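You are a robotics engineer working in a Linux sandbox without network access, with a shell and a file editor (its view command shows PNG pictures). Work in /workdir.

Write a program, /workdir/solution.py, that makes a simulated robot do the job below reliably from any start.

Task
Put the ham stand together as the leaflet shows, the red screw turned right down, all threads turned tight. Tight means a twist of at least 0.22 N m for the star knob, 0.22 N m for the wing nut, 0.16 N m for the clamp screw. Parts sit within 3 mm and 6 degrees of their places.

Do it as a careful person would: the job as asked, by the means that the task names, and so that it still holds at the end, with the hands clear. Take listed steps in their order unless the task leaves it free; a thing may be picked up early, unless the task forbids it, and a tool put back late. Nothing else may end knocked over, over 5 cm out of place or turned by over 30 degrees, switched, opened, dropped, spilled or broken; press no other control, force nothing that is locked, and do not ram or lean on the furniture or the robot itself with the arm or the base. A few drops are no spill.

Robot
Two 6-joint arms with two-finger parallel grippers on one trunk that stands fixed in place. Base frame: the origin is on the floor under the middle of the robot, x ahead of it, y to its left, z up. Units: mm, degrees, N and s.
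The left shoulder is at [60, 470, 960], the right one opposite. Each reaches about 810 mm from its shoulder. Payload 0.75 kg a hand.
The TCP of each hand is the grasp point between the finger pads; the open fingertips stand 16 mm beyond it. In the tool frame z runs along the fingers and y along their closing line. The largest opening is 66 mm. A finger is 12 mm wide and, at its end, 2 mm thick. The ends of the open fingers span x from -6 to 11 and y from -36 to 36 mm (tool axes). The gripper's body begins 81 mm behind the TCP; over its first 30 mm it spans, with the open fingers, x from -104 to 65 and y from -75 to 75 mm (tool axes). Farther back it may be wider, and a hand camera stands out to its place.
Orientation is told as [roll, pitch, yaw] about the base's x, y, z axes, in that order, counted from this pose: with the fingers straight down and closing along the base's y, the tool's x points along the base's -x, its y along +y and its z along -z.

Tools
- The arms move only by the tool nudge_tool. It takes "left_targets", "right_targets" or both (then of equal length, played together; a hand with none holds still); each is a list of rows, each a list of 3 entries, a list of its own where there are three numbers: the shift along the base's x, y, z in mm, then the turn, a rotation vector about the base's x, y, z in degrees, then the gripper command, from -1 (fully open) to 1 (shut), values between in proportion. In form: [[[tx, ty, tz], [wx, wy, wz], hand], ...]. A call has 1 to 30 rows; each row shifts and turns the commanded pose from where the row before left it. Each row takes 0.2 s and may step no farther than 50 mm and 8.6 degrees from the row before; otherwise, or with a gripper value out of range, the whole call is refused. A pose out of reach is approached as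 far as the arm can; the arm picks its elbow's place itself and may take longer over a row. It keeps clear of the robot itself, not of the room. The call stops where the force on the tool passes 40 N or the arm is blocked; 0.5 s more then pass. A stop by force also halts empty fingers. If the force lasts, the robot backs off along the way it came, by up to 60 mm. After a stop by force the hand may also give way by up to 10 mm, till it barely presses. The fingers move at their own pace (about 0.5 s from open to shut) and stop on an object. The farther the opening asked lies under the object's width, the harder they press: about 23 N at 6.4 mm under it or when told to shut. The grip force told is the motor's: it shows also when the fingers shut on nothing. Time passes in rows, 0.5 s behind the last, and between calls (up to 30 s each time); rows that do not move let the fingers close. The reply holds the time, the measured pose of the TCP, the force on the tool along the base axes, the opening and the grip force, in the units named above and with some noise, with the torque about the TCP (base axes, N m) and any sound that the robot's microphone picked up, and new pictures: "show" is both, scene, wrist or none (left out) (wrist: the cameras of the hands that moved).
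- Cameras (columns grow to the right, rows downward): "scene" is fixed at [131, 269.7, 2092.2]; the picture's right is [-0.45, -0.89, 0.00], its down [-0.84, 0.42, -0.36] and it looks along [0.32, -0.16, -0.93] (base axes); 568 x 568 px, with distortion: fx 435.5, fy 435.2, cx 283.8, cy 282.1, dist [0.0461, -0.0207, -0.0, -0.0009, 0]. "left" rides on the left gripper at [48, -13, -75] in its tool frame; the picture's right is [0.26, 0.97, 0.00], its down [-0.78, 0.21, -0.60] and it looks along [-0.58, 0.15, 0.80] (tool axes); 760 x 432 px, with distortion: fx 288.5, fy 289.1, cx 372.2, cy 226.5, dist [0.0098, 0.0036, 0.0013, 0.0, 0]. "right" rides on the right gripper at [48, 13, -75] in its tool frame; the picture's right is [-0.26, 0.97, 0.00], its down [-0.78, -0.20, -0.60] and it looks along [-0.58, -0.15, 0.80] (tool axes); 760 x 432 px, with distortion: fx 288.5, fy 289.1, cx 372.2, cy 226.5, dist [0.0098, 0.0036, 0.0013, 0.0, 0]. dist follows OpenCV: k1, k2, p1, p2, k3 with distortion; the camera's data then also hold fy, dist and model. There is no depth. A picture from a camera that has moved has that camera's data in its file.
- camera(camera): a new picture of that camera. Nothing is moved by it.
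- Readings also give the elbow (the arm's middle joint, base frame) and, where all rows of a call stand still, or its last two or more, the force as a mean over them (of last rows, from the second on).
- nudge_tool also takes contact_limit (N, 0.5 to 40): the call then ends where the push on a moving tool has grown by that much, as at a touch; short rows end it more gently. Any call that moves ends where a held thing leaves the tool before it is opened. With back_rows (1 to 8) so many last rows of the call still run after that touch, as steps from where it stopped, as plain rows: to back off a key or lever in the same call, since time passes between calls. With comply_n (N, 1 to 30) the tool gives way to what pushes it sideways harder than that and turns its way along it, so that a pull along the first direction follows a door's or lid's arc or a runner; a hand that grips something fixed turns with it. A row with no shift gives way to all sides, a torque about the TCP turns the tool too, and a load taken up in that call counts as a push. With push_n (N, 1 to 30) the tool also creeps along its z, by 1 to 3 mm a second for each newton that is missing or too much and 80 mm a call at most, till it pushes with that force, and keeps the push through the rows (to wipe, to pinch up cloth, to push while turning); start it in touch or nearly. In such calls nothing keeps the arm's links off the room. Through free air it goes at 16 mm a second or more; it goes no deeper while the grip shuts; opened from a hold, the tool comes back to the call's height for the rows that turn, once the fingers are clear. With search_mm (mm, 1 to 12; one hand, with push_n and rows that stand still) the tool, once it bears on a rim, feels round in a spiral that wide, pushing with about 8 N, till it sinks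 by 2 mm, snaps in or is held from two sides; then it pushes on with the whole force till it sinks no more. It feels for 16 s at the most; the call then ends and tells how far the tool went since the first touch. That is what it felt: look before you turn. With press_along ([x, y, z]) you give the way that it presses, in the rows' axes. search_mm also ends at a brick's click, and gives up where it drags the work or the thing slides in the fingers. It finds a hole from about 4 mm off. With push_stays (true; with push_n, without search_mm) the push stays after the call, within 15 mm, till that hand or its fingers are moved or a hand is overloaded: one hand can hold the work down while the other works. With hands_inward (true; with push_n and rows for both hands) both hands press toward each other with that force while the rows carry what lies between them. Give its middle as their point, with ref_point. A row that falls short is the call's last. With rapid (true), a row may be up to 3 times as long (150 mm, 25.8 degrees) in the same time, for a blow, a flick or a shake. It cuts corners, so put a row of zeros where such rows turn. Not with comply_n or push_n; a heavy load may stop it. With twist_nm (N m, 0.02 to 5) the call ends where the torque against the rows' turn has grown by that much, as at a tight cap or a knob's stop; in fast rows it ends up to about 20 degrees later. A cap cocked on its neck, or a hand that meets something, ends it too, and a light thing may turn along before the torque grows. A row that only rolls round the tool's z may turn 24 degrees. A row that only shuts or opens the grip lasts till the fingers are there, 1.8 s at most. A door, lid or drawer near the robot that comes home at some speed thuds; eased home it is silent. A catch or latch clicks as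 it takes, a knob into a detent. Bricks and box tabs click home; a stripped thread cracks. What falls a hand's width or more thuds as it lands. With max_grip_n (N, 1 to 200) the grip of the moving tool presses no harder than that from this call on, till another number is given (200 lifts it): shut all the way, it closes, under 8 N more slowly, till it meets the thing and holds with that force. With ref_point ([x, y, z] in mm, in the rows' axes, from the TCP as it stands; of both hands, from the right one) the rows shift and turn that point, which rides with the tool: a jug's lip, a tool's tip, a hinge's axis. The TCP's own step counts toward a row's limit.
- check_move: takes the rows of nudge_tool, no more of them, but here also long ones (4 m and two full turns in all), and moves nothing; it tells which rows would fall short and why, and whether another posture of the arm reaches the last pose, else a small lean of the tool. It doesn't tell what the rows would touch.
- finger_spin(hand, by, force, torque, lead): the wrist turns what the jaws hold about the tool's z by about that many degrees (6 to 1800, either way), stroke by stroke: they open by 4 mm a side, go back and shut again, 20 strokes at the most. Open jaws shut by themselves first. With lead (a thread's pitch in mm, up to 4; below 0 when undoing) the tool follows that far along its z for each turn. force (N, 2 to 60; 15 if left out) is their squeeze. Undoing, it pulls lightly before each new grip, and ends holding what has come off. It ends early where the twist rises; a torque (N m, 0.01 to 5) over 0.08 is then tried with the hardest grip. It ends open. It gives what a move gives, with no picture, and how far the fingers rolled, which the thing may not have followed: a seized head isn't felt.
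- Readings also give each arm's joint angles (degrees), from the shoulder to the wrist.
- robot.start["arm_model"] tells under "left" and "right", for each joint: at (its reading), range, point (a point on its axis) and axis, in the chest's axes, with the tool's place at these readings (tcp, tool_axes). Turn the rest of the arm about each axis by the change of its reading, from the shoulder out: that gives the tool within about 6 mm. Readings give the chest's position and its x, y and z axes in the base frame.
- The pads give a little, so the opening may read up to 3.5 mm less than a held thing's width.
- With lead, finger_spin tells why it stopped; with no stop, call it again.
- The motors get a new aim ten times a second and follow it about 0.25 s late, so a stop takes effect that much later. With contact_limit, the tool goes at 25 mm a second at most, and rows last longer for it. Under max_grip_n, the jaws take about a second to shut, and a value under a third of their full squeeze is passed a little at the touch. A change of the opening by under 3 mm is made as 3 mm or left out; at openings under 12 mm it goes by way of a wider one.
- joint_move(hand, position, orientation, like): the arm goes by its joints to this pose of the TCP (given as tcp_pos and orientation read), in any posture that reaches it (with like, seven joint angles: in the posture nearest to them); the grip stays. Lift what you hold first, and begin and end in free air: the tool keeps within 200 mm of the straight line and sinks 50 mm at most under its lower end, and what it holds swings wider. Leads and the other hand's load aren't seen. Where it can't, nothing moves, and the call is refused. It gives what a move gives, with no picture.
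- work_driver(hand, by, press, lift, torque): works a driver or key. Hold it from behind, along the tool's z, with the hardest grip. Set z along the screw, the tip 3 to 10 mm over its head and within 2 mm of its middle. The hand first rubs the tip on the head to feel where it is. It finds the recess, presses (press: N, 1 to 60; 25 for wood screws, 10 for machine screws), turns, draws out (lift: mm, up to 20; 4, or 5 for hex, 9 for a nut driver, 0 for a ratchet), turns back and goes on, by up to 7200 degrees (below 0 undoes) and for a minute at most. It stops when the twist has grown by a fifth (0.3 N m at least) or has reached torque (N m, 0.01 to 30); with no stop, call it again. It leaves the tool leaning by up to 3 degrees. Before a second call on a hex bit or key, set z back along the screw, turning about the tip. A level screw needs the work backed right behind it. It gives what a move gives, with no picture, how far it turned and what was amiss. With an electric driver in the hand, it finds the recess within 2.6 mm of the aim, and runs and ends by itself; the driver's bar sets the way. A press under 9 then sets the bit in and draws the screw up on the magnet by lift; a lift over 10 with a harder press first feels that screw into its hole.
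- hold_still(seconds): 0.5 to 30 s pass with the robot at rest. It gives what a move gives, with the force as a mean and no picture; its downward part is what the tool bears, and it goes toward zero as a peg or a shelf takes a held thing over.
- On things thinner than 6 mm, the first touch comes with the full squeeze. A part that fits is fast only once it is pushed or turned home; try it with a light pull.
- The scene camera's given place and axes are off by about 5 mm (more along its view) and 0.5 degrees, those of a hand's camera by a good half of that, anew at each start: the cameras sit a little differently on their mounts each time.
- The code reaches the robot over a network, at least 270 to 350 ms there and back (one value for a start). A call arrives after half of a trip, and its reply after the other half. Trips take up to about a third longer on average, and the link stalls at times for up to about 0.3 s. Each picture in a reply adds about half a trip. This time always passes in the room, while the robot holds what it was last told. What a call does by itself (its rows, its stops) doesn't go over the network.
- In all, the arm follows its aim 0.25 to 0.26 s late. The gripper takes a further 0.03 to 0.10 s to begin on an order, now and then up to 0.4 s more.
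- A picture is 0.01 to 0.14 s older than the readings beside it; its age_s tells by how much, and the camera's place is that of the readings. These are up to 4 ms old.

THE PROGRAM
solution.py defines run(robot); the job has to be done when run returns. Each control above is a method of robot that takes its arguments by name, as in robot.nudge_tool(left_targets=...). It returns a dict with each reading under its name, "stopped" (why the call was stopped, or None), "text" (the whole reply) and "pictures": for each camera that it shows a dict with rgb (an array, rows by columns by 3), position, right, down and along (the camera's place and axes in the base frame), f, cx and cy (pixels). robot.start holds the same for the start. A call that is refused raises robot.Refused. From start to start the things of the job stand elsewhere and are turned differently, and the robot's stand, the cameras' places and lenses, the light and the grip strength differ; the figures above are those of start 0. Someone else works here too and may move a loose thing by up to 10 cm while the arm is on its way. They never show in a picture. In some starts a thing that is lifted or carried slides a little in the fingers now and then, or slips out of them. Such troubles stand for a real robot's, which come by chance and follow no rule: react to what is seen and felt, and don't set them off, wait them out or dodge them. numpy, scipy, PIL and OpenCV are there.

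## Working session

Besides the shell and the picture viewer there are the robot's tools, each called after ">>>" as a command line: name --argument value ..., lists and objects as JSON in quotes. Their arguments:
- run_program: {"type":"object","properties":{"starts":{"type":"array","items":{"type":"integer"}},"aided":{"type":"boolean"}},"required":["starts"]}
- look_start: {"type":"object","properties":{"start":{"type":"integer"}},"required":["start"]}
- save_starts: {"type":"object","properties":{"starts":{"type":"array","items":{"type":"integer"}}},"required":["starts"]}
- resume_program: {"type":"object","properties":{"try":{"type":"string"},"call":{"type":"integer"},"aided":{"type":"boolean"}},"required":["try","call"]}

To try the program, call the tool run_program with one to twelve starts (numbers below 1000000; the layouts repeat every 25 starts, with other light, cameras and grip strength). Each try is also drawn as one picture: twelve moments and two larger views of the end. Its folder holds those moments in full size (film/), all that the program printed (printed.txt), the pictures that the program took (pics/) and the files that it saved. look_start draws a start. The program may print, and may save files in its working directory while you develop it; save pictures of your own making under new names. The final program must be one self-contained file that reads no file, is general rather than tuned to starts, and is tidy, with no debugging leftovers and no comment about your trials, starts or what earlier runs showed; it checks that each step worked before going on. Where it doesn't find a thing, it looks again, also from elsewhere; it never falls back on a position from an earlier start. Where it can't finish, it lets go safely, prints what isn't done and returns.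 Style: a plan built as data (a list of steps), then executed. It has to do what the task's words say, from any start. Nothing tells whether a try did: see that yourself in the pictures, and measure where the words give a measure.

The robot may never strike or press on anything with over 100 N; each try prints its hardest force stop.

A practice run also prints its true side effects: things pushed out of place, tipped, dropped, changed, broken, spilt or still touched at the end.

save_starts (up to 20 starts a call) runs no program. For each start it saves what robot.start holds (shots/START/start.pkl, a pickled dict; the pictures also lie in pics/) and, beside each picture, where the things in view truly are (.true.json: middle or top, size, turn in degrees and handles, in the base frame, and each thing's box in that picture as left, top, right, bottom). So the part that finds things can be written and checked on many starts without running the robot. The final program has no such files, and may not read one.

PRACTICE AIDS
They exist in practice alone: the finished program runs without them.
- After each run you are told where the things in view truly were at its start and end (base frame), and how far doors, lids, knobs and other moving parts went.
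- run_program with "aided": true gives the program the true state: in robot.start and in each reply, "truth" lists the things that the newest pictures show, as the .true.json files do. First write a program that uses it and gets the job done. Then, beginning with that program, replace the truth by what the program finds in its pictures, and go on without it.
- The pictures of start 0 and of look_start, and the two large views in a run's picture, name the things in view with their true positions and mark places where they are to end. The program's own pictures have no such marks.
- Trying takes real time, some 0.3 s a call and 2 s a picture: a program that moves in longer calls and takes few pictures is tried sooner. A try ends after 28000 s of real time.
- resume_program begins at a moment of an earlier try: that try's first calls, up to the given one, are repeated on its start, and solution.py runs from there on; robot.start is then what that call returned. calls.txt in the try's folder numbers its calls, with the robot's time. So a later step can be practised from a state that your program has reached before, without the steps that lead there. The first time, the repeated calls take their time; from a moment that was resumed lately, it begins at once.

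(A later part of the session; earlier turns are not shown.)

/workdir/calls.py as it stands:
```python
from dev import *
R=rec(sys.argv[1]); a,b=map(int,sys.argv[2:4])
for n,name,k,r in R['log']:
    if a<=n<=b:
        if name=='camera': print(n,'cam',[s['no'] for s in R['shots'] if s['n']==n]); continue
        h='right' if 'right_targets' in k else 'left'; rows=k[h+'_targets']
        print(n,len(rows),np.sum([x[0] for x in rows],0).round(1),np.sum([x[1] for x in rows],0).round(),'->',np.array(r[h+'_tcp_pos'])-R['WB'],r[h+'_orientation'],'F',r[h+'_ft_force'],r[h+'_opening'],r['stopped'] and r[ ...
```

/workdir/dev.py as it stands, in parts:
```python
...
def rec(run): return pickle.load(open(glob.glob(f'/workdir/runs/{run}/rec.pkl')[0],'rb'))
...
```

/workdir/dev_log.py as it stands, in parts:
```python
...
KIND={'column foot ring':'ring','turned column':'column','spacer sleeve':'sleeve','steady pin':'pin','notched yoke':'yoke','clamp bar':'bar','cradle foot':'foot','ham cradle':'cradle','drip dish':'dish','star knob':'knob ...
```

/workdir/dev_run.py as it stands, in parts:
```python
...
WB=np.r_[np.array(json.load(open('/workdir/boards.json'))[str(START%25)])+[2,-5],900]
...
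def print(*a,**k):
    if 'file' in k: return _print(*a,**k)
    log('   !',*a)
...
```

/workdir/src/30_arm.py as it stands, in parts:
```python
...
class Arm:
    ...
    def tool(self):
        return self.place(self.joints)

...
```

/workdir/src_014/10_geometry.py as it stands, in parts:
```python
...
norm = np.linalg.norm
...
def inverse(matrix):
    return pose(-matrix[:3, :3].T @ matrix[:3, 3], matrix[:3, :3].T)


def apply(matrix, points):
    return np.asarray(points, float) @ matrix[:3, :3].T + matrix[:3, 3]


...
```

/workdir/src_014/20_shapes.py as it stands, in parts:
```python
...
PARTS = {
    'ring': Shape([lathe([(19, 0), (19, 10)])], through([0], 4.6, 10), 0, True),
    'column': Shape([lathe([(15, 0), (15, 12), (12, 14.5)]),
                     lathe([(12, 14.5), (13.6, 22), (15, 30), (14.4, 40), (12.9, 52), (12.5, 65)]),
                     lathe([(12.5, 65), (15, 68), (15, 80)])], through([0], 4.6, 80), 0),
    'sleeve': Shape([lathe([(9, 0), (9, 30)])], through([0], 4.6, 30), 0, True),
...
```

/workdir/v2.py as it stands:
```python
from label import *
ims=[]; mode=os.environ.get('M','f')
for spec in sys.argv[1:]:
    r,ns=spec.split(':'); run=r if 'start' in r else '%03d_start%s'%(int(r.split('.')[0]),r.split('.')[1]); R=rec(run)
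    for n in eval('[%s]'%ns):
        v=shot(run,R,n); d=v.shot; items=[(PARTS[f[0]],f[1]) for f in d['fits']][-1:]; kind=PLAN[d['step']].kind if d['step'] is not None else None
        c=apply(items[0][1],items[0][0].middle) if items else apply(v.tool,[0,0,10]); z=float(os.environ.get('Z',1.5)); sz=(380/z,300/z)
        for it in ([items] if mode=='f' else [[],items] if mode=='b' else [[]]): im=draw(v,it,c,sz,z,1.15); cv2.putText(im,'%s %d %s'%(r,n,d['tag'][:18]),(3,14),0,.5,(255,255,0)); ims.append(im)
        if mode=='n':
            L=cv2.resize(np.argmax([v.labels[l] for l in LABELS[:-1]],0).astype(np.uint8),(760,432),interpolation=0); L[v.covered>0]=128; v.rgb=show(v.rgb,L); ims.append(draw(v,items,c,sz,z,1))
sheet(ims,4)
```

```bash
cd /workdir; grep -v "thread v\|stroke\| board " runs/016_start12/log.txt | cut -c1-150 | tail -n +185 | head -n 50; echo; grep -v "thread v\|stroke\| board \|locate.*True moved [0-4]\|CHECK" runs/016_start11/log.txt | cut -c1-150 | awk '/STEP 13/{f=1} f' | head -n 85
```

```text
[1165 2371]   hold v260 open 10.9/12.0 shift(tool) [0. 0. 0.] [0. 0. 0.] 0.26/0.29 truth-0.8-1.4+3.7 tilt 11/1
[1165 2371]   put down (-75.0 -390.0 8.0|0 0 75) fall 0.00 cost 7.2
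[1167 2375]   let go at (-74.6 -390.0 4.7|0 0 75) F [-0.7 -0.4  2.4]
[1172 2382]   locate v261 False moved 0.0 0.10/0.00 truth+9.0+25.0-24.0 tilt 90/0
[1172 2382]    ! far steady pin: the part is not where it was
[1180 2400] spot 4 views; odd [('pin', array([  66., -269.,   54.]), 'truth+3.5-1.3-8.2 tilt 0/10')] missing ['cradle']
[1182 2406]   locate v266 True moved 10.4 0.99/0.44 truth-0.2-0.5-5.6 tilt 0/3
[1184 2412]   locate v267 True moved 5.3 0.86/0.83 truth-0.2+0.0-1.0 tilt 0/0
[1184 2412]   pick right at [  69. -270.   47.] cost 2.2 pinch 0 tilt 45 hold (-2.5 0.0 52.0|0 135 0)
[1195 2426]   hold v268 open 10.9/12.0 shift(tool) [0.8 0.1 0.4] [-0.  1.  0.] 0.83/0.79 truth+0.3-0.1+0.1 tilt 0/0
[1197 2429]   hold v269 open 10.9/12.0 shift(tool) [-0.5  0.3  0.5] [-0. -1.  0.] 0.81/0.76 truth-0.4-0.2-0.2 tilt 1/1
[1206 2443]   enter True calls 9 tilt 46 off (0.1 -0.1 -4.0|-1 -1 1) F [1.7 0.6 1.3]
[1208 2444]   hold v270 open 10.9/12.0 shift(tool) [ -2.2  -1.  -15.4] [  3. -57.   1.] 0.60/0.55 truth+9.2+3.3-12.5 tilt 2/58
[1211 2449]   hold v271 open 10.9/12.0 shift(tool) [0. 0. 0.] [0. 0. 0.] 0.50/0.47 truth+9.8+4.1-11.4 tilt 2/58
[1213 2456]   hold v272 open 10.9/12.0 shift(tool) [0. 0. 0.] [0. 0. 0.] 0.11/0.10 truth+2.6+3.8-15.8 tilt 53/0
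[1213 2456]   put down (-75.0 -390.0 8.0|-0 -0 -120) fall 0.00 cost 7.2
[1215 2460]    ! None {'heard': 'thud'} slide touch_down
[1215 2460]   let go at (-73.8 -390.3 4.8|0 -0 -120) F [-0.8 -1.3  4.5]
[1220 2467]   locate v273 False moved 0.0 0.06/0.00 truth+5.0+6.0-24.0 tilt 90/0
[1220 2467]    ! far steady pin: the part is not where it was
[1228 2482] spot 4 views; odd [] missing ['cradle', 'pin']
[1252 2532] spot 12 views; odd [] missing ['cradle', 'pin']
[1277 2586] spot 12 views; odd [] missing ['cradle', 'pin']
[1302 2641] spot 12 views; odd [] missing ['cradle', 'pin']
[1333 2716] spot 12 views; odd [] missing ['cradle', 'pin']
[1337 2734]   locate v329 False moved 0.0 0.00/0.00 truth-139.2-113.8-28.5 tilt 90/175
[1337 2734]    ! far steady pin: the part is not where it was
[1345 2753] spot 4 views; odd [] missing ['cradle', 'pin']
[1369 2803] spot 12 views; odd [] missing ['cradle', 'pin']
[1394 2858] spot 12 views; odd [] missing ['cradle', 'pin']
[1425 2930] spot 12 views; odd [] missing ['cradle', 'pin']
[1427 2942] FAILED GiveUp('DEV time cap')  ['run', 'do', 'next_part', 'search', 'sweep', 'look', 'f']
[1429 2947] CHECKPOINT next [6] cpu 179 mem 412
[1429 2947] STEP 6 near steady pin
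[1458 3014] spot 12 views; odd [] missing ['cradle', 'pin']
[1483 3068] spot 12 views; odd [] missing ['cradle', 'pin']
[1508 3122] spot 12 views; odd [] missing ['cradle', 'pin']
[1539 3196] spot 12 views; odd [] missing ['cradle', 'pin']
[1539 3196] FAILED GiveUp('the part is nowhere to be seen')  ['run', 'do', 'next_part']
[1542 3208] CHECKPOINT next [] cpu 191 mem 412

[306 676] STEP 13 near spacer sleeve
[312 690]   locate v100 True moved 8.1 0.58/0.61 truth+1.9+6.0+2.3 tilt 0/7
[315 702]   locate v101 True moved 7.5 0.60/0.72 truth+0.4+1.3+0.3 tilt 0/0
[318 713]   locate v102 False moved 0.0 0.43/0.59 truth+0.4+1.3+0.3 tilt 0/0
[318 713]    ! near spacer sleeve: the part is not where it was
[326 731] spot 4 views; odd [('sleeve', array([-79., 549.,  23.]), 'truth+0.5-0.2-0.3 tilt 0/3')] missing []
[331 753]   locate v108 False moved 0.0 0.54/0.56 truth-0.5+2.6-1.0 tilt 0/0
[331 753]    ! near spacer sleeve: the part is not where it was
[339 769] spot 4 views; odd [('sleeve', array([-79., 549.,  23.]), 'truth+0.2+0.3-0.0 tilt 0/0')] missing []
[344 790]   locate v114 False moved 0.0 0.53/0.60 truth-0.0+1.7+0.2 tilt 0/0
[344 790]    ! near spacer sleeve: the part is not where it was
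[352 808] spot 4 views; odd [('sleeve', array([-78., 548.,  24.]), 'truth-0.9+0.6-0.5 tilt 0/176')] missing []
[357 830]   locate v120 False moved 0.0 0.49/0.60 truth-0.1+1.7-0.0 tilt 0/180
[357 830]    ! near spacer sleeve: the part is not where it was
[365 847] spot 4 views; odd [('sleeve', array([-79., 549.,  23.]), 'truth+0.5+0.3+0.1 tilt 0/0')] missing []
[370 868]   locate v126 False moved 0.0 0.56/0.58 truth-0.1+1.4-0.1 tilt 0/0
[370 868]    ! near spacer sleeve: the part is not where it was
[378 884] spot 4 views; odd [('sleeve', array([-79., 549.,  23.]), 'truth-0.0+0.4-0.2 tilt 0/0')] missing []
[383 906]   locate v132 False moved 0.0 0.51/0.57 truth+1.1+0.9+0.8 tilt 0/4
[383 906]    ! near spacer sleeve: the part is not where it was
[391 924] spot 4 views; odd [('sleeve', array([-78., 549.,  23.]), 'truth-0.9-0.0-0.2 tilt 0/5')] missing []
[397 944]   pick left at [-79. 548.  23.] cost 1.1 pinch 0 tilt 28 hold (6.9 0.0 22.0|-0 -150 -0)
[405 955]   hold v140 open 15.8/18.0 shift(tool) [0.1 0.3 0.1] [0. 0. 0.] 0.57/0.83 truth-0.2+0.7+1.0 tilt 5/5
[407 961]   hold v141 open 15.8/18.0 shift(tool) [-0.8  0.2 -0.3] [0. 1. 0.] 0.62/0.72 truth+0.4-0.5+1.0 tilt 0/1
[410 967]   enter True calls 3 tilt 28 off (-0.2 0.9 -6.7|-0 -0 -0) F [ 3.4 -0.9  1.3]
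[412 970]   hold v142 open 15.8/18.0 shift(tool) [0.1 0.  0. ] [-0. -1. -0.] 0.87/0.83 truth+0.9-0.2+0.1 tilt 2/1
[412 970]   let go at (-49.0 155.5 150.9|1 -1 105) F [ 3.3 -1.   2. ]
[423 990]   confirm v146 True 0.40/0.62 (-0.2 -0.1 1.5|3 1 0) truth-0.8-0.9-0.5 tilt 0/0
[424 992] STEP 14 clamp bar
[433 1020]   pick left at [139. 490.   6.] cost 26.4 pinch 3 tilt 15 hold (42.5 0.0 19.5|180 0 -0)
[446 1037]    ! clamp bar: the fingers have missed their hold
[451 1058]   pick left at [139. 490.   6.] cost 25.9 pinch 3 tilt 31 hold (55.6 0.0 14.1|-0 -135 -0)
[463 1074]    ! clamp bar: the fingers have missed their hold
[467 1090]   pick left at [139. 490.   5.] cost 26.3 pinch 3 tilt 14 hold (47.5 0.0 19.5|0 180 0)
[480 1107]    ! clamp bar: the fingers have missed their hold
[484 1118]   pick left at [139. 490.   6.] cost 27.3 pinch 3 tilt 2 hold (50.7 0.0 18.4|-0 -165 -0)
[497 1136]    ! clamp bar: the fingers have missed their hold
[502 1154]   pick left at [139. 490.   6.] cost 27.5 pinch 3 tilt 16 hold (49.1 0.0 19.1|174 0 -47)
[518 1172]   hold v159 open 25.2/26.0 shift(tool) [ 4.8  0.3 11.9] [-0. 15.  0.] 0.94/0.87 truth+0.1-1.4+1.1 tilt 15/15
[520 1180]   hold v160 open 25.2/26.0 shift(tool) [0. 0. 0.] [0. 0. 0.] 0.26/0.04 truth-0.3+3.8-10.0 tilt 13/0
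[520 1180]   put down (-30.0 330.0 8.0|0 0 100) fall 0.00 cost 9.0
[522 1184]   let go at (-29.3 330.0 7.8|-0 -0 100) F [-0.1  1.5  8.6]
[535 1219]   locate v164 True moved 56.2 0.52/0.90 truth-1.0+1.8-4.9 tilt 0/41
[539 1230]   pick left at [-30. 332.  14.] cost 2.1 pinch 1 tilt 8 hold (0.8 0.0 21.2|0 173 0)
[549 1243]   hold v167 open 25.6/26.0 shift(tool) [-0.3 -0.  -0.2] [-0.  0.  0.] 0.94/0.93 truth+0.6-0.4-0.4 tilt 1/0
[551 1248]   hold v168 open 25.6/26.0 shift(tool) [0.3 0.5 1.4] [-0. -0.  0.] 0.97/0.90 truth-0.0-0.1-0.8 tilt 0/1
[560 1260]   enter True calls 9 tilt 8 off (0.5 -0.8 -6.1|-0 0 -0) F [ 3.  -2.7  1.3]
[562 1262]   hold v169 open 25.6/26.0 shift(tool) [0.1 0.  0.3] [0. 2. 0.] 0.97/0.93 truth-0.1-0.7+0.3 tilt 2/2
[565 1266]   hold v170 open 25.6/26.0 shift(tool) [0.  0.2 0. ] [ 0. -0.  0.] 0.98/0.90 truth+0.4-0.2+0.2 tilt 2/2
[567 1268]   hold v171 open 25.6/26.0 shift(tool) [-0.5  0.4 -0.3] [ 0. -0. -0.] 0.93/0.89 truth-0.3-0.9-0.5 tilt 0/0
[576 1280]   enter True calls 9 tilt 11 off (1.5 0.1 -8.0|1 -0 -0) F [ 3.2 -2.   1.3]
[578 1282]   hold v172 open 25.6/26.0 shift(tool) [-0.3  0.  -0.7] [0. 1. 0.] 0.74/0.90 truth-0.5-1.1+0.2 tilt 0/1
[578 1282]   let go at (0.5 156.2 180.8|1 0 -0) F [ 0.8 -0.9  1.3]
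[585 1292]   confirm v174 True 0.82/0.90 (0.3 0.3 -1.2|-0 0 -0) truth+0.3-0.7-0.8 tilt 0/0
[586 1294] STEP 15 far star knob
[595 1319]   pick left at [ 54. 539.  21.] cost 0.2 pinch 0 tilt 38 hold (5.6 0.0 24.7|-0 -143 -0)
[600 1326]   hold v179 open 28.1/29.0 shift(tool) [ 0.  -0.3  0.3] [-0. -0. -0.] 0.99/0.95 truth+0.5+0.5+0.9 tilt 0/1
[602 1331]   hold v180 open 28.1/29.0 shift(tool) [-0.3 -0.2 -0.3] [-0. -0.  0.] 0.91/0.92 truth+0.1-0.5+0.2 tilt 1/0
[605 1337]   enter True calls 3 tilt 38 off (-0.1 0.1 -5.2|-0 0 -0) F [ 1.9 -2.9  3.3]
[606 1337]   hold v181 open 28.3/29.0 shift(tool) [-0.4 -0.1 -0.4] [-0. -0.  0.] 0.81/0.89 truth+1.0-0.2+0.0 tilt 0/0
[607 1340]   let go at (47.4 156.1 200.5|-0 -0 159) F [ 2.4 -1.8  4.8]
[614 1352]   confirm v183 True 0.83/0.91 (0.7 0.3 7.0|-1 -2 158) truth+0.5-0.4+0.4 tilt 0/0
[614 1352]   turning left tilt 0 420.00 180 h 7.0
[662 1540] STEP 16 near star knob
[670 1556]   pick left at [ 51. 258.  21.] cost 0.3 pinch 0 tilt 22 hold (4.6 0.0 26.1|-0 -158 -0)
[677 1566]   hold v193 open 28.1/29.0 shift(tool) [-0.3  0.4 -0.4] [ 0. -0.  0.] 0.94/0.96 truth-0.2-0.1+0.1 tilt 0/0
[680 1576]   hold v194 open 28.1/29.0 shift(tool) [-0.6 -0.2  0.1] [-0.  1.  0.] 0.83/0.90 truth+0.2+0.4-0.2 tilt 1/1
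[682 1581]   enter True calls 2 tilt 22 off (0.6 0.9 -5.2|0 -0 -0) F [ 0.7 -3.4  5.8]
[683 1581]   hold v195 open 28.3/29.0 shift(tool) [-0.  -0.2  0. ] [-0.  0.  0.] 0.80/0.91 truth+0.8+0.6+0.3 tilt 0/1
[684 1584]   let go at (-48.7 155.3 200.1|-1 1 156) F [ 1.5 -1.9  3.4]
[691 1595]   confirm v197 True 0.59/0.77 (0.2 -0.7 7.0|-2 1 156) truth+0.2+0.1+0.6 tilt 0/0
[691 1595]   turning left tilt 0 412.50 180 h 7.0
[742 1786] STEP 17 red clamp screw
[752 1818]   pick right at [  34. -359.   20.] cost 15.4 pinch 2 tilt 32 hold (-12.1 0.0 16.1|0 97 0)
[766 1835]   hold v207 open 6.1/7.8 shift(tool) [-6.9 -0.  -3.1] [-0. 29. -0.] 0.65/0.79 
[769 1844]   hold v208 open 6.1/7.8 shift(tool) [-2.3 -0.2 -4.4] [-0. 18.  0.] 0.86/0.68 
[771 1848]   hold v209 open 6.1/7.8 shift(tool) [-0.4 -0.  -0.4] [ 0. -0.  0.] 0.77/0.59 
[771 1848]   put down (-71.2 10.4 49.1|3 97 43) fall 16.00 cost 66.5
[773 1852]   let go at (-72.1 10.7 67.6|4 97 43) F [0.2 0.3 1. ]
[782 1878]   pick left at [-56.  27.  44.] cost 3.1 pinch 1 tilt 17 hold (0.0 -9.5 35.5|-69 -69 -69)
[794 1893]   hold v212 open 28.6/30.0 shift(tool) [-0.2 -0.1  0.6] [-0. -1.  0.] 0.65/0.90 
[796 1899]   hold v213 open 28.6/30.0 shift(tool) [ 0.7 -0.   0. ] [-0.  1. -0.] 0.75/0.88 
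[805 1911]   enter True calls 9 tilt 90 off (-0.1 -0.6 -8.9|-0 -0 0) F [0.1 0.  2.1]
[806 1911]   hold v214 open 28.6/30.0 shift(tool) [ 0.1 -0.1 -0.1] [-0.  1. -0.] 0.78/0.89 
[806 1911]   let go at (-2.0 156.7 183.6|0 -1 -90) F [0.1 0.  2.1]
```

```bash
cd /workdir; rm -f view/*.png; Z=1 M=n python v2.py 16.12:159,160,161,167,168,177,193,237,249,250
```

```text
(no output)
```

View /workdir/view/a.png

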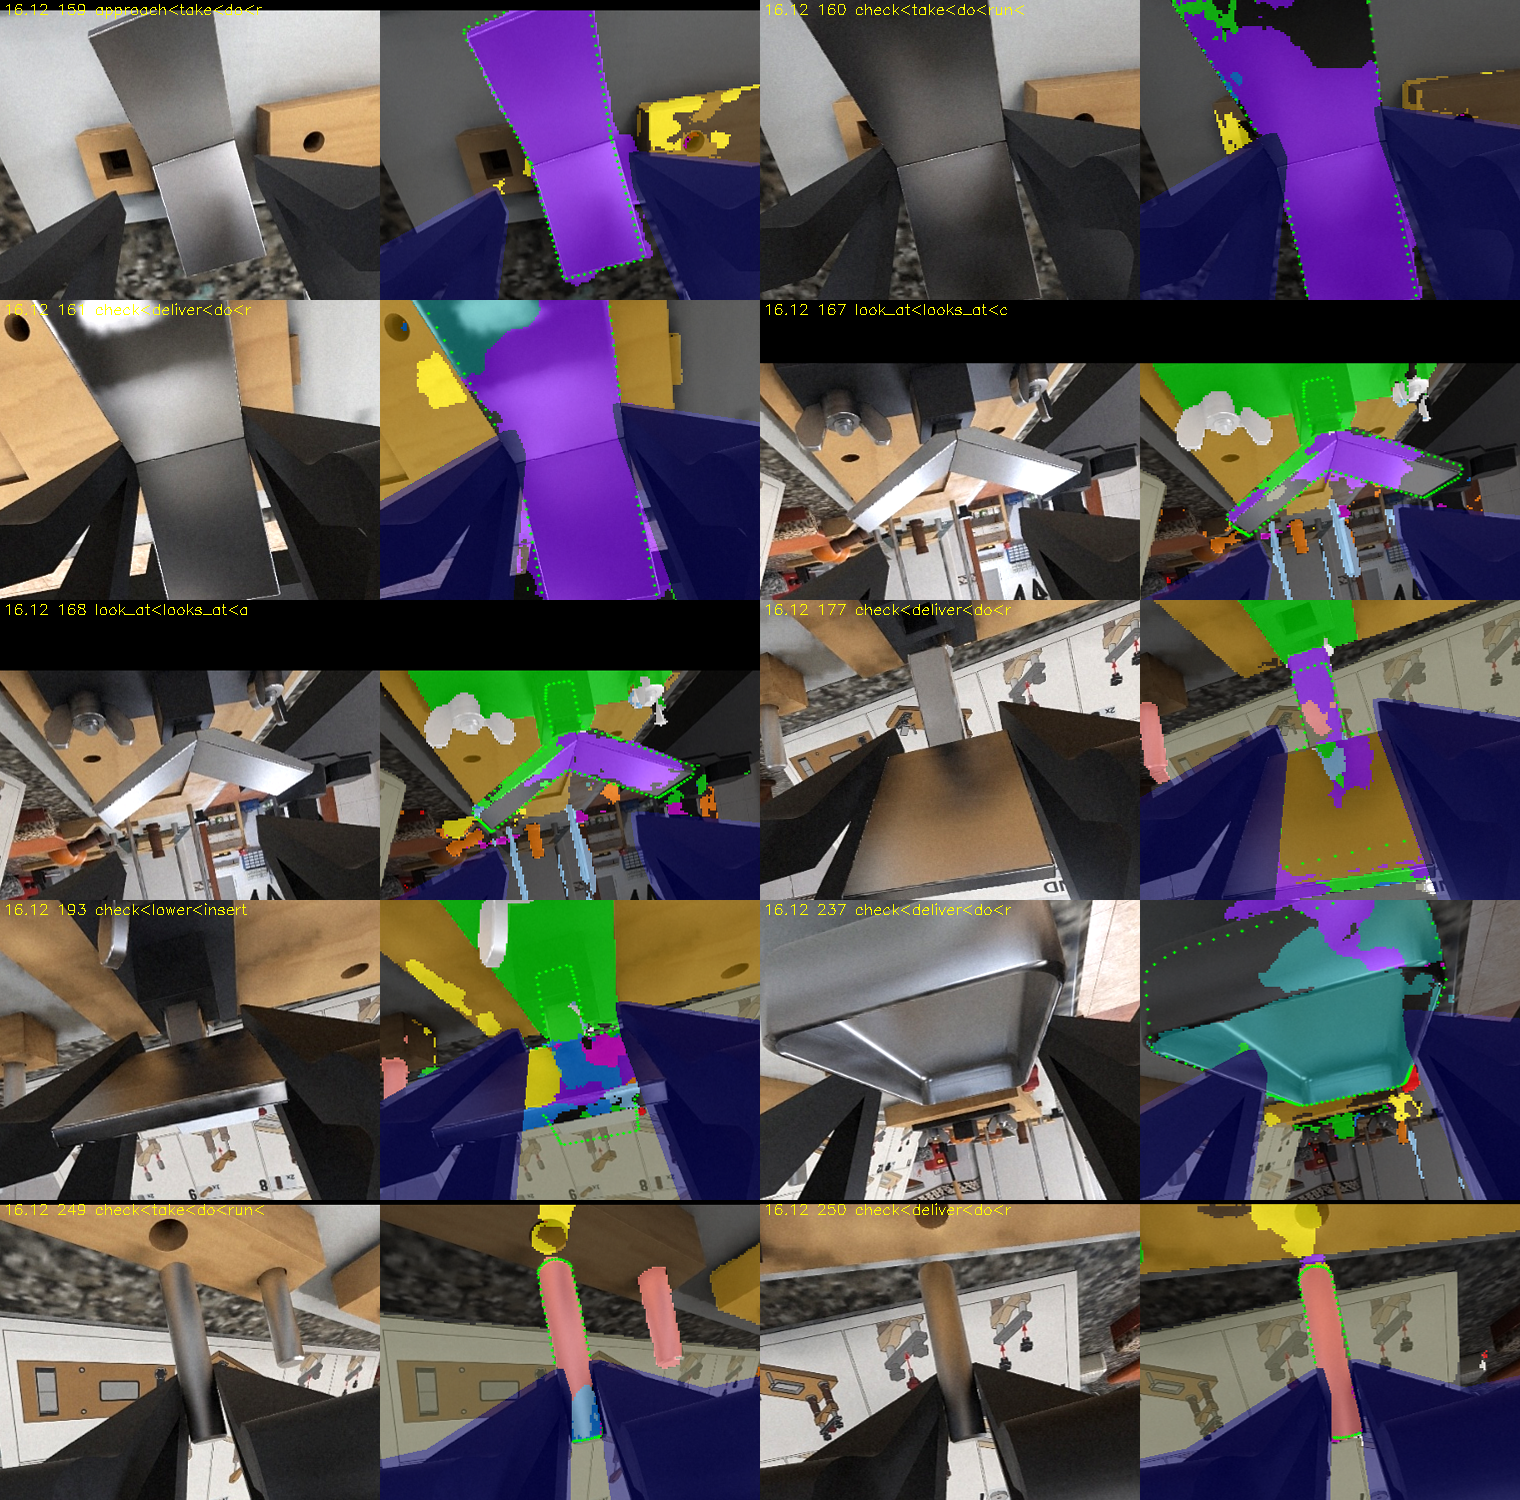

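```bash
cd /workdir; cat label.py | cut -c1-220 | head -n 50; cat > slides.py <<'E'
from label import *
import collections
for run in sorted(glob.glob('runs/01[4-9]_*/rec.pkl'))+sorted(glob.glob('runs/02*/rec.pkl')):
    run=run.split('/')[1]
    if len(sys.argv)>1 and not any(run.startswith(a) for a in sys.argv[1:]): continue
    R=rec(run); WB=R['WB']; eps=[]; last=None
    for s in R['shots']:
        h=s['held']
        if not h: last=None; continue
        kind=next(p[0] for p in s['parts'] if p[3]==h[0]); tool=s['pose']@inverse(s['mount']); c=apply(tool@inverse(h[1]),PARTS[kind].middle)
        C=[t for t in s['truth'] if KIND.get(t['name'])==kind]; t=min(C,key=lambda t:norm(t['centre']-WB-c),default=None)
        if last!=h[0]: eps.append((kind,[])); last=h[0]
        if t and norm(t['centre']-WB-c)<60: eps[-1][1].append((s['no'],apply(inverse(tool),t['centre']-WB),s['opening'],s['tag'].split('<')[1],tool[2,:3],s['n']))
    n=0; out=[]
    for kind,E in eps:
        for a,b in zip(E,E[1:]):
            n+=1
            if norm(b[1]-a[1])>2.8 or abs(a[2]-b[2])>.7: out.append('   %s v%d %s d=%s open %.1f->%.1f down=%s'%(kind,b[0],b[3],(b[1]-a[1]).round(0),a[2],b[2],(-b[4]).round(1)))
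    print(run,len(eps),'holds',n,'pairs'); print('\n'.join(out))
E
OPENBLAS_NUM_THREADS=1 python slides.py
```

```text
from dev import *
KINDS=['']+list(PARTS)+['board','post','leaflet']
FENCE=Shape(FITTINGS[-4:]); BLOCK=[(Shape([p]),np.eye(4)) for p in WORKPLACE+FITTINGS[:-4]]; VAGUE=[(Shape([p]),np.eye(4)) for p in CLUTTER[3:]]
def cast(v,R,sh,T):
    """depth image of a shape, in its bounding window"""
    d=np.full(R.shape[:2],np.inf,'f'); back=inverse(T); eye=apply(back,v.pose[:3,3])
    for piece,pl in zip(sh.pieces,sh.planes):
        loc=v.local(apply(T,piece))
        if loc[:,2].max()<5: continue
        x0,y0,x1,y1=0,0,*v.size
        if loc[:,2].min()>5: u=v.pixels(loc); m=3+np.ptp(u,axis=0).max()*.02; x0,y0=np.clip(u.min(0)-m,0,v.size).astype(int); x1,y1=np.clip(u.max(0)+m,0,v.size).astype(int)
        if x1<=x0 or y1<=y0: continue
        r=(R[y0:y1,x0:x1].reshape(-1,3)@back[:3,:3].T.astype('f')).T; en=np.zeros(r.shape[1],'f'); lv=np.full(r.shape[1],np.inf,'f')
        for p in pl.astype('f'):
            s=p[:3]@r; h=np.float32(p[:3]@eye+p[3])
            with np.errstate(all='ignore'): t=-h/s
            if h>0: en=np.maximum(en,np.where(s<0,t,np.inf))
            else: lv=np.minimum(lv,np.where(s>0,t,np.inf))
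        np.minimum(d[y0:y1,x0:x1],np.where(en<lv,en,np.inf).reshape(y1-y0,x1-x0),out=d[y0:y1,x0:x1])
    return d
def render(v,things,unsure=(),lost=None):
    """label image: class | 16*hole ; 64 = ignore ; 128 = finger.  things: (kind, shape, pose)"""
    gy,gx=np.mgrid[:v.size[1],:v.size[0]]; R=v.rays(np.c_[gx.ravel(),gy.ravel()]).reshape(gx.shape+(3,)).astype('f')
    depth=np.full(gx.shape,np.inf,'f'); L=np.zeros(gx.shape,np.uint8); eye=v.pose[:3,3]
    for sh,T in BLOCK: depth=np.minimum(depth,cast(v,R,sh,T)+1.5)
    for k,sh,T in list(things)+[('board',BOARD,np.eye(4)),('board',FENCE,np.eye(4)),('post',POSTS,np.eye(4))]:
        d=cast(v,R,sh,T); m=d<depth
        if not m.any(): continue
        depth[m]=d[m]; L[m]=KINDS.index(k); back=inverse(T); e=apply(back,eye)
        if sh.mouths:
            ii=np.nonzero(m); X=e+(R[ii]@back[:3,:3].T)*d[ii][:,None]
            for rim,f in sh.mouths:
                if (e-rim.mean(0))@f<=0: continue
                c=np.nonzero((abs(X[:,2]-rim[0,2])<.05)&(X[:,:2]>rim.min(0)[:2]).all(1)&(X[:,:2]<rim.max(0)[:2]).all(1))[0]
                if len(rim)>4: c=c[norm(X[c,:2]-rim.mean(0)[:2],axis=1)<np.ptp(rim[:,0])/2]
                L[ii[0][c],ii[1][c]]|=16
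    for sh,T in VAGUE: L[(cast(v,R,sh,T)<depth-12)&(L>0)&(L!=15)]|=64
    for sh,T in unsure: L[(cast(v,R,sh,T)<depth+1)&(L!=15)]|=64
    if lost is not None:
        G=eye+R*((15-eye[2])/np.minimum(R[...,2:],-1e-6)); L[(L==0)&(G[...,:2]>lost[0]).all(-1)&(G[...,:2]<lost[1]).all(-1)]|=64
    L[v.covered>0]=128
    return L
COL=np.array([(0,0,0),(0,255,255),(255,128,0),(128,255,128),(255,255,0),(0,128,255),(255,0,255),(255,0,0),(0,255,0),(255,255,255),(128,0,255),(0,128,128),(255,128,128),(128,96,0),(128,200,255),(90,90,60)],np.uint8)
def show(rgb,L):
    c=COL[L&15].copy(); c[(L&16)>0]//=3; c[(L&64)>0]=(70,0,0); c[L==128]=(0,0,90); return cv2.addWeighted(rgb,.5,c,.6,0)
def save(name,v,L):
    os.makedirs('/workdir/data',exist_ok=True); cv2.imwrite(f'/workdir/data/{name}.jpg',v.rgb,[cv2.IMWRITE_JPEG_QUALITY,96]); cv2.imwrite(f'/workdir/data/{name}.png',L)
if __name__=='__main__':
    ims=[]
    for run in RUNS[int(sys.argv[1])::2]:
014_start0 30 holds 104 pairs

014_start1 12 holds 47 pairs

014_start2 31 holds 102 pairs

014_start3 13 holds 50 pairs
   yoke v93 deliver d=[-18.   0. -21.] open 25.4->21.8 down=[0.7 0.  0.7]
   sleeve v115 deliver d=[ 2.  1. -0.] open 16.8->16.0 down=[ 0.4 -0.   0.9]
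   knob v133 deliver d=[1. 0. 3.] open 28.5->28.5 down=[0.4 0.  0.9]
014_start4 28 holds 112 pairs

014_start5 12 holds 50 pairs

015_start0 14 holds 23 pairs
   nut v167 deliver d=[  9.  -6. -22.] open 15.5->15.5 down=[-0.2 -0.   1. ]
   nut v168 deliver d=[-8.  2. 23.] open 15.5->15.5 down=[-0.3 -0.   1. ]
   nut v169 deliver d=[-4.  3. -4.] open 15.5->15.5 down=[-0.3  0.   1. ]
   nut v170 deliver d=[ 4. -1. -3.] open 15.5->15.5 down=[-0.3 -0.   1. ]
   nut v171 deliver d=[-5. -0.  5.] open 15.5->15.5 down=[-0.3 -0.   1. ]
   nut v177 deliver d=[ -5.   1. -22.] open 15.5->15.5 down=[0.2 0.  1. ]
   nut v178 deliver d=[-3. -4. 16.] open 15.5->15.5 down=[ 0.2 -0.   1. ]
   nut v179 deliver d=[4. 4. 2.] open 15.5->15.5 down=[0.3 0.  1. ]
   nut v180 deliver d=[ 2. -0.  2.] open 15.5->15.5 down=[0.3 0.  1. ]
   nut v306 deliver d=[  8.  -0. -16.] open 15.5->15.5 down=[-0.2 -0.   1. ]
   nut v307 deliver d=[-10.   2.  15.] open 15.5->15.5 down=[-0.3  0.   1. ]
   nut v308 deliver d=[-0. -6. -6.] open 15.5->15.5 down=[-0.3 -0.   1. ]
   nut v309 deliver d=[4. 5. 2.] open 15.5->15.5 down=[-0.3 -0.   1. ]
   nut v310 deliver d=[-2. -1.  3.] open 15.5->15.5 down=[-0.3  0.   1. ]
   nut v316 deliver d=[ -9. -10.  -8.] open 39.5->39.5 down=[ 0.3 -0.   1. ]
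   nut v317 deliver d=[ 7. 10.  6.] open 39.5->39.5 down=[0.3 0.  1. ]
   nut v318 deliver d=[-17.  -2.  -1.] open 39.5->39.5 down=[-0.4  0.   0.9]
   nut v324 insert d=[  6.  -3. -26.] open 15.5->15.5 down=[-0.3  0.   1. ]
015_start2 5 holds 19 pairs
   nut v206 deliver d=[  2.  -0. -18.] open 15.5->15.5 down=[-0.2  0.   1. ]
   nut v212 deliver d=[-10. -22. -22.] open 15.5->15.5 down=[-0.3  0.   1. ]
   nut v213 deliver d=[ 5. -2. -1.] open 15.5->15.5 down=[-0.3  0.   1. ]
015_start4 6 holds 6 pairs

015_start6 12 holds 17 pairs
   nut v400 deliver d=[  7.   1. -19.] open 15.5->15.5 down=[-0.2  0.   1. ]
   nut v401 deliver d=[-10.   8.  16.] open 15.5->15.5 down=[-0.3  0.   1. ]
   nut v402 deliver d=[  2. -12.  -1.] open 15.5->15.5 down=[-0.3 -0.   1. ]
   nut v403 deliver d=[ 3.  2. -1.] open 15.5->15.5 down=[-0.3  0.   1. ]
   nut v404 deliver d=[-2.  0.  6.] open 15.5->15.5 down=[-0.3 -0.   1. ]
   nut v410 deliver d=[-11.   1. -20.] open 15.5->15.5 down=[0.2 0.  1. ]
   nut v411 deliver d=[ 2.  1. 15.] open 15.5->15.5 down=[ 0.2 -0.   1. ]
   nut v412 deliver d=[6. 1. 1.] open 15.5->15.5 down=[ 0.3 -0.   1. ]
   nut v414 deliver d=[ 3. -1.  4.] open 15.5->15.5 down=[0.3 0.  1. ]
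016_start10 10 holds 11 pairs
   nut v158 insert d=[-2. -0. -1.] open 15.5->15.5 down=[-0.3 -0.   1. ]
016_start11 13 holds 24 pairs
   yoke v82 lower d=[ 1.  0. -4.] open 25.5->25.5 down=[-0. -0.  1.]
   bar v160 deliver d=[7. 1. 8.] open 25.5->25.5 down=[0.5 0.  0.9]
016_start12 15 holds 54 pairs
   cradle v197 deliver d=[ 5. -0. -0.] open 37.3->37.0 down=[ 0.7 -0.   0.7]
016_start13 15 holds 31 pairs
   yoke v94 lower d=[-32.  -0. -31.] open 25.5->22.0 down=[ 0.7 -0.   0.7]
   bar v124 deliver d=[ 4. -6. 53.] open 25.8->4.0 down=[-0.1 -0.1  1. ]
016_start8 8 holds 6 pairs

016_start9 24 holds 56 pairs
   ring v47 deliver d=[-4. -0. -1.] open 37.5->37.5 down=[-0.1  0.   1. ]
   yoke v109 lower d=[ -5.  -0. -47.] open 25.5->21.4 down=[0.2 0.1 1. ]
   yoke v112 deliver d=[-5.  0.  4.] open 21.4->21.4 down=[0.9 0.  0.5]
   sleeve v311 deliver d=[-9. -1. 21.] open 17.5->17.5 down=[-0.5  0.   0.9]
   sleeve v312 lower d=[-1.  1. -9.] open 17.5->17.5 down=[-0.5 -0.   0.8]
```

```bash
cd /workdir; rm -f view/*.png; Z=.75 M=n python v2.py 16.9:47,108,109,201,310,311,113 16.13:93,94 16.11:102; python calls.py 016_start9 337 348 | cut -c1-220
```

```text
337 cam [108]
338 5 [  1.1   7.3 -16. ] [-1. -0.  1.] -> [-21.3 153.8 228.1] [-0.1, -7.3, 1.6] F [4.9, -5.8, 2.9] 25.2 
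339 1 [-0.1  2.2 -0.1] [1. 0. 0.] -> [-21.3 155.7 227.9] [0.1, -7.4, 1.9] F [5.0, -4.7, 2.8] 25.2 
340 1 [-0.2 -1.9  0. ] [-1.  0. -0.] -> [-22.3 155.9 228.8] [0.1, -7.2, 1.9] F [-1.1, 1.2, -3.4] 25.2 
341 1 [ 0.8 -0.9  0.2] [-0. -0. -0.] -> [-21.4 154.4 228.8] [-0.4, -7.5, 2.0] F [2.8, -4.0, 2.5] 25.2 
342 1 [-0.1  1.7 -0.1] [ 1.  0. -0.] -> [-22.  154.9 228.8] [-0.3, -7.3, 1.9] F [2.9, -2.9, 1.8] 25.2 
343 1 [ 1.  -0.4  0.2] [-0. -0.  0.] -> [-21.  154.8 227.6] [-0.4, -7.6, 1.9] F [4.7, -4.3, 2.2] 25.2 
344 1 [-1.1  0.7 -0.2] [0. 0. 0.] -> [-22.2 156.4 228. ] [0.0, -7.3, 1.7] F [-1.3, -0.6, -2.8] 25.2 
345 1 [ 0.6 -2.5  0.2] [-1. -0.  0.] -> [-22.2 156.  228.3] [-0.2, -7.3, 1.7] F [-0.8, 1.6, -2.8] 25.2 
346 6 [ 0.2 -0.2 -7.8] [ 0. -0. -0.] -> [-20.8 154.1 220.6] [-0.6, -7.5, 1.8] F [5.2, -4.9, 2.7] 25.2 
347 13 [  3.3  -3.5 -78.2] [-0. -0. -0.] -> [-19.1 152.6 168.8] [-3.7, -10.1, 2.3] F [-0.3, -0.5, 14.8] 17.4 
348 cam [109]
```

View /workdir/view/a.png

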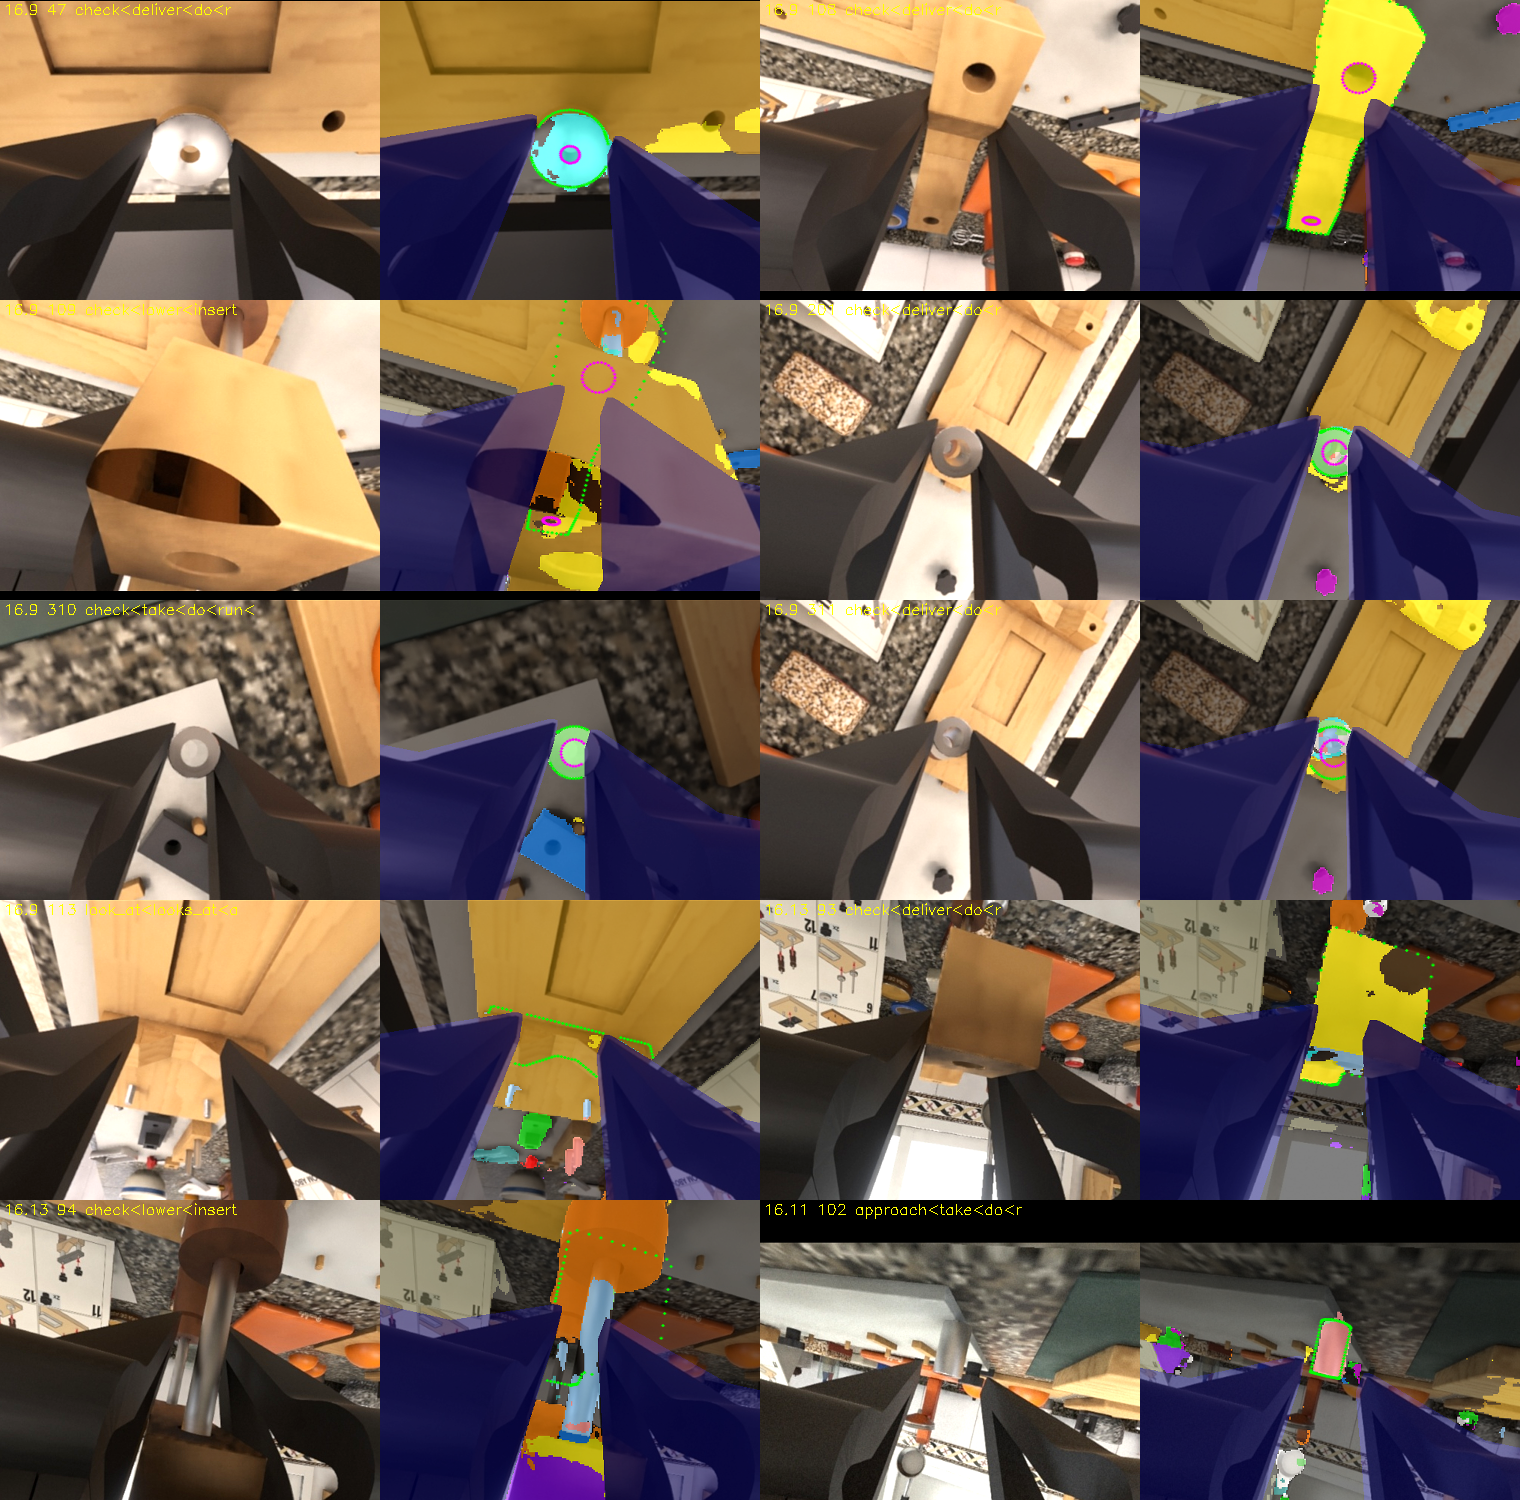

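```bash
cd /workdir; ls; wc -l src/*.py; nproc; free -m; ps aux --sort=-%cpu | head -5; cat cfg.py; ls runs | tail -30
```

```text
align.py
ba.py
boards.json
build.py
cal0.pkl
cal0.py
calall.log
calall.py
calls.py
cfg.py
cloud.npy
data
dev.py
dev_aid.py
dev_arm.py
dev_log.py
dev_run.py
diag1.py
diag2.py
dims.py
e1.py
e2.py
e3.py
ed.py
exp1.py
export.py
finger.py
fitkin.py
jd.py
jd2.py
jd3.py
lab1.py
lab2.py
lab3.py
label.py
lag.py
lib0.py
meas.py
mk.sh
n_tmp.pkl
net1.pkl
net2.pkl
net2.pkl.ema
net2_0.pkl
net3.pkl
net3.pkl.ema
net3b.pkl
net4.pkl
net4.pkl.ema
net4a.ema
net4a.pkl
ortho.pkl
ortho.py
pics
runs
shots
slides.py
solution.py
src
src_014
start0
t.py
t1.py
t2.py
ta.log
tab.py
tab2.py
tb.log
tbord.py
tc.log
td.log
tper.py
tplan.py
train.py
train1.log
train2.log
train3.log
train4.log
tseg.py
tvis.py
v1.py
v2.py
v3.py
v4.py
view
vw.py
vw2.py
widen.py
    15 src/00_head.py
   168 src/10_geometry.py
   126 src/20_shapes.py
   238 src/30_arm.py
   137 src/35_room.py
    58 src/38_net.py
   200 src/40_camera.py
   181 src/55_fit.py
    60 src/60_routes.py
   311 src/65_grasps.py
   216 src/70_bench.py
   441 src/80_job.py
    51 src/90_plan.py
    14 src/95_run.py
  1502 src/99_weights.py
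  3718 total
2
               total        used        free      shared  buff/cache   available
Mem:            3984         383        3416          13         454        3601
Swap:              0           0           0
USER       PID %CPU %MEM    VSZ   RSS TTY      STAT START   TIME COMMAND
root         1  0.2  0.3  66044 14128 ?        S<Ll Dec30   3:37 /process_api --firecracker-init --addr 0.0.0.0:2024 --max-ws-buffer-size 32768 --block-local-connections --log-vsock-port 5002 --control-vsock-port 5001 --listen-vsock-port 2024 --tcp-readiness-only --auth-required
root     10405  0.1  0.0      0     0 ?        I    16:11   0:00 [kdamond.0]
root      9952  0.0  0.0      0     0 ?        I    13:22   0:02 [kworker/0:1-events]
GO_ON=True; CAP=700
def STEPS(s): return range(7) if s%2==0 else range(7,18)
012_start40
012_start41
012_start42
012_start43
012_start44
012_start45
012_start46
012_start47
012_start48
012_start49
013_start0
013_start1
013_start2
013_start3
014_start0
014_start1
014_start2
014_start3
014_start4
014_start5
015_start0
015_start2
015_start4
015_start6
016_start10
016_start11
016_start12
016_start13
016_start8
016_start9
```

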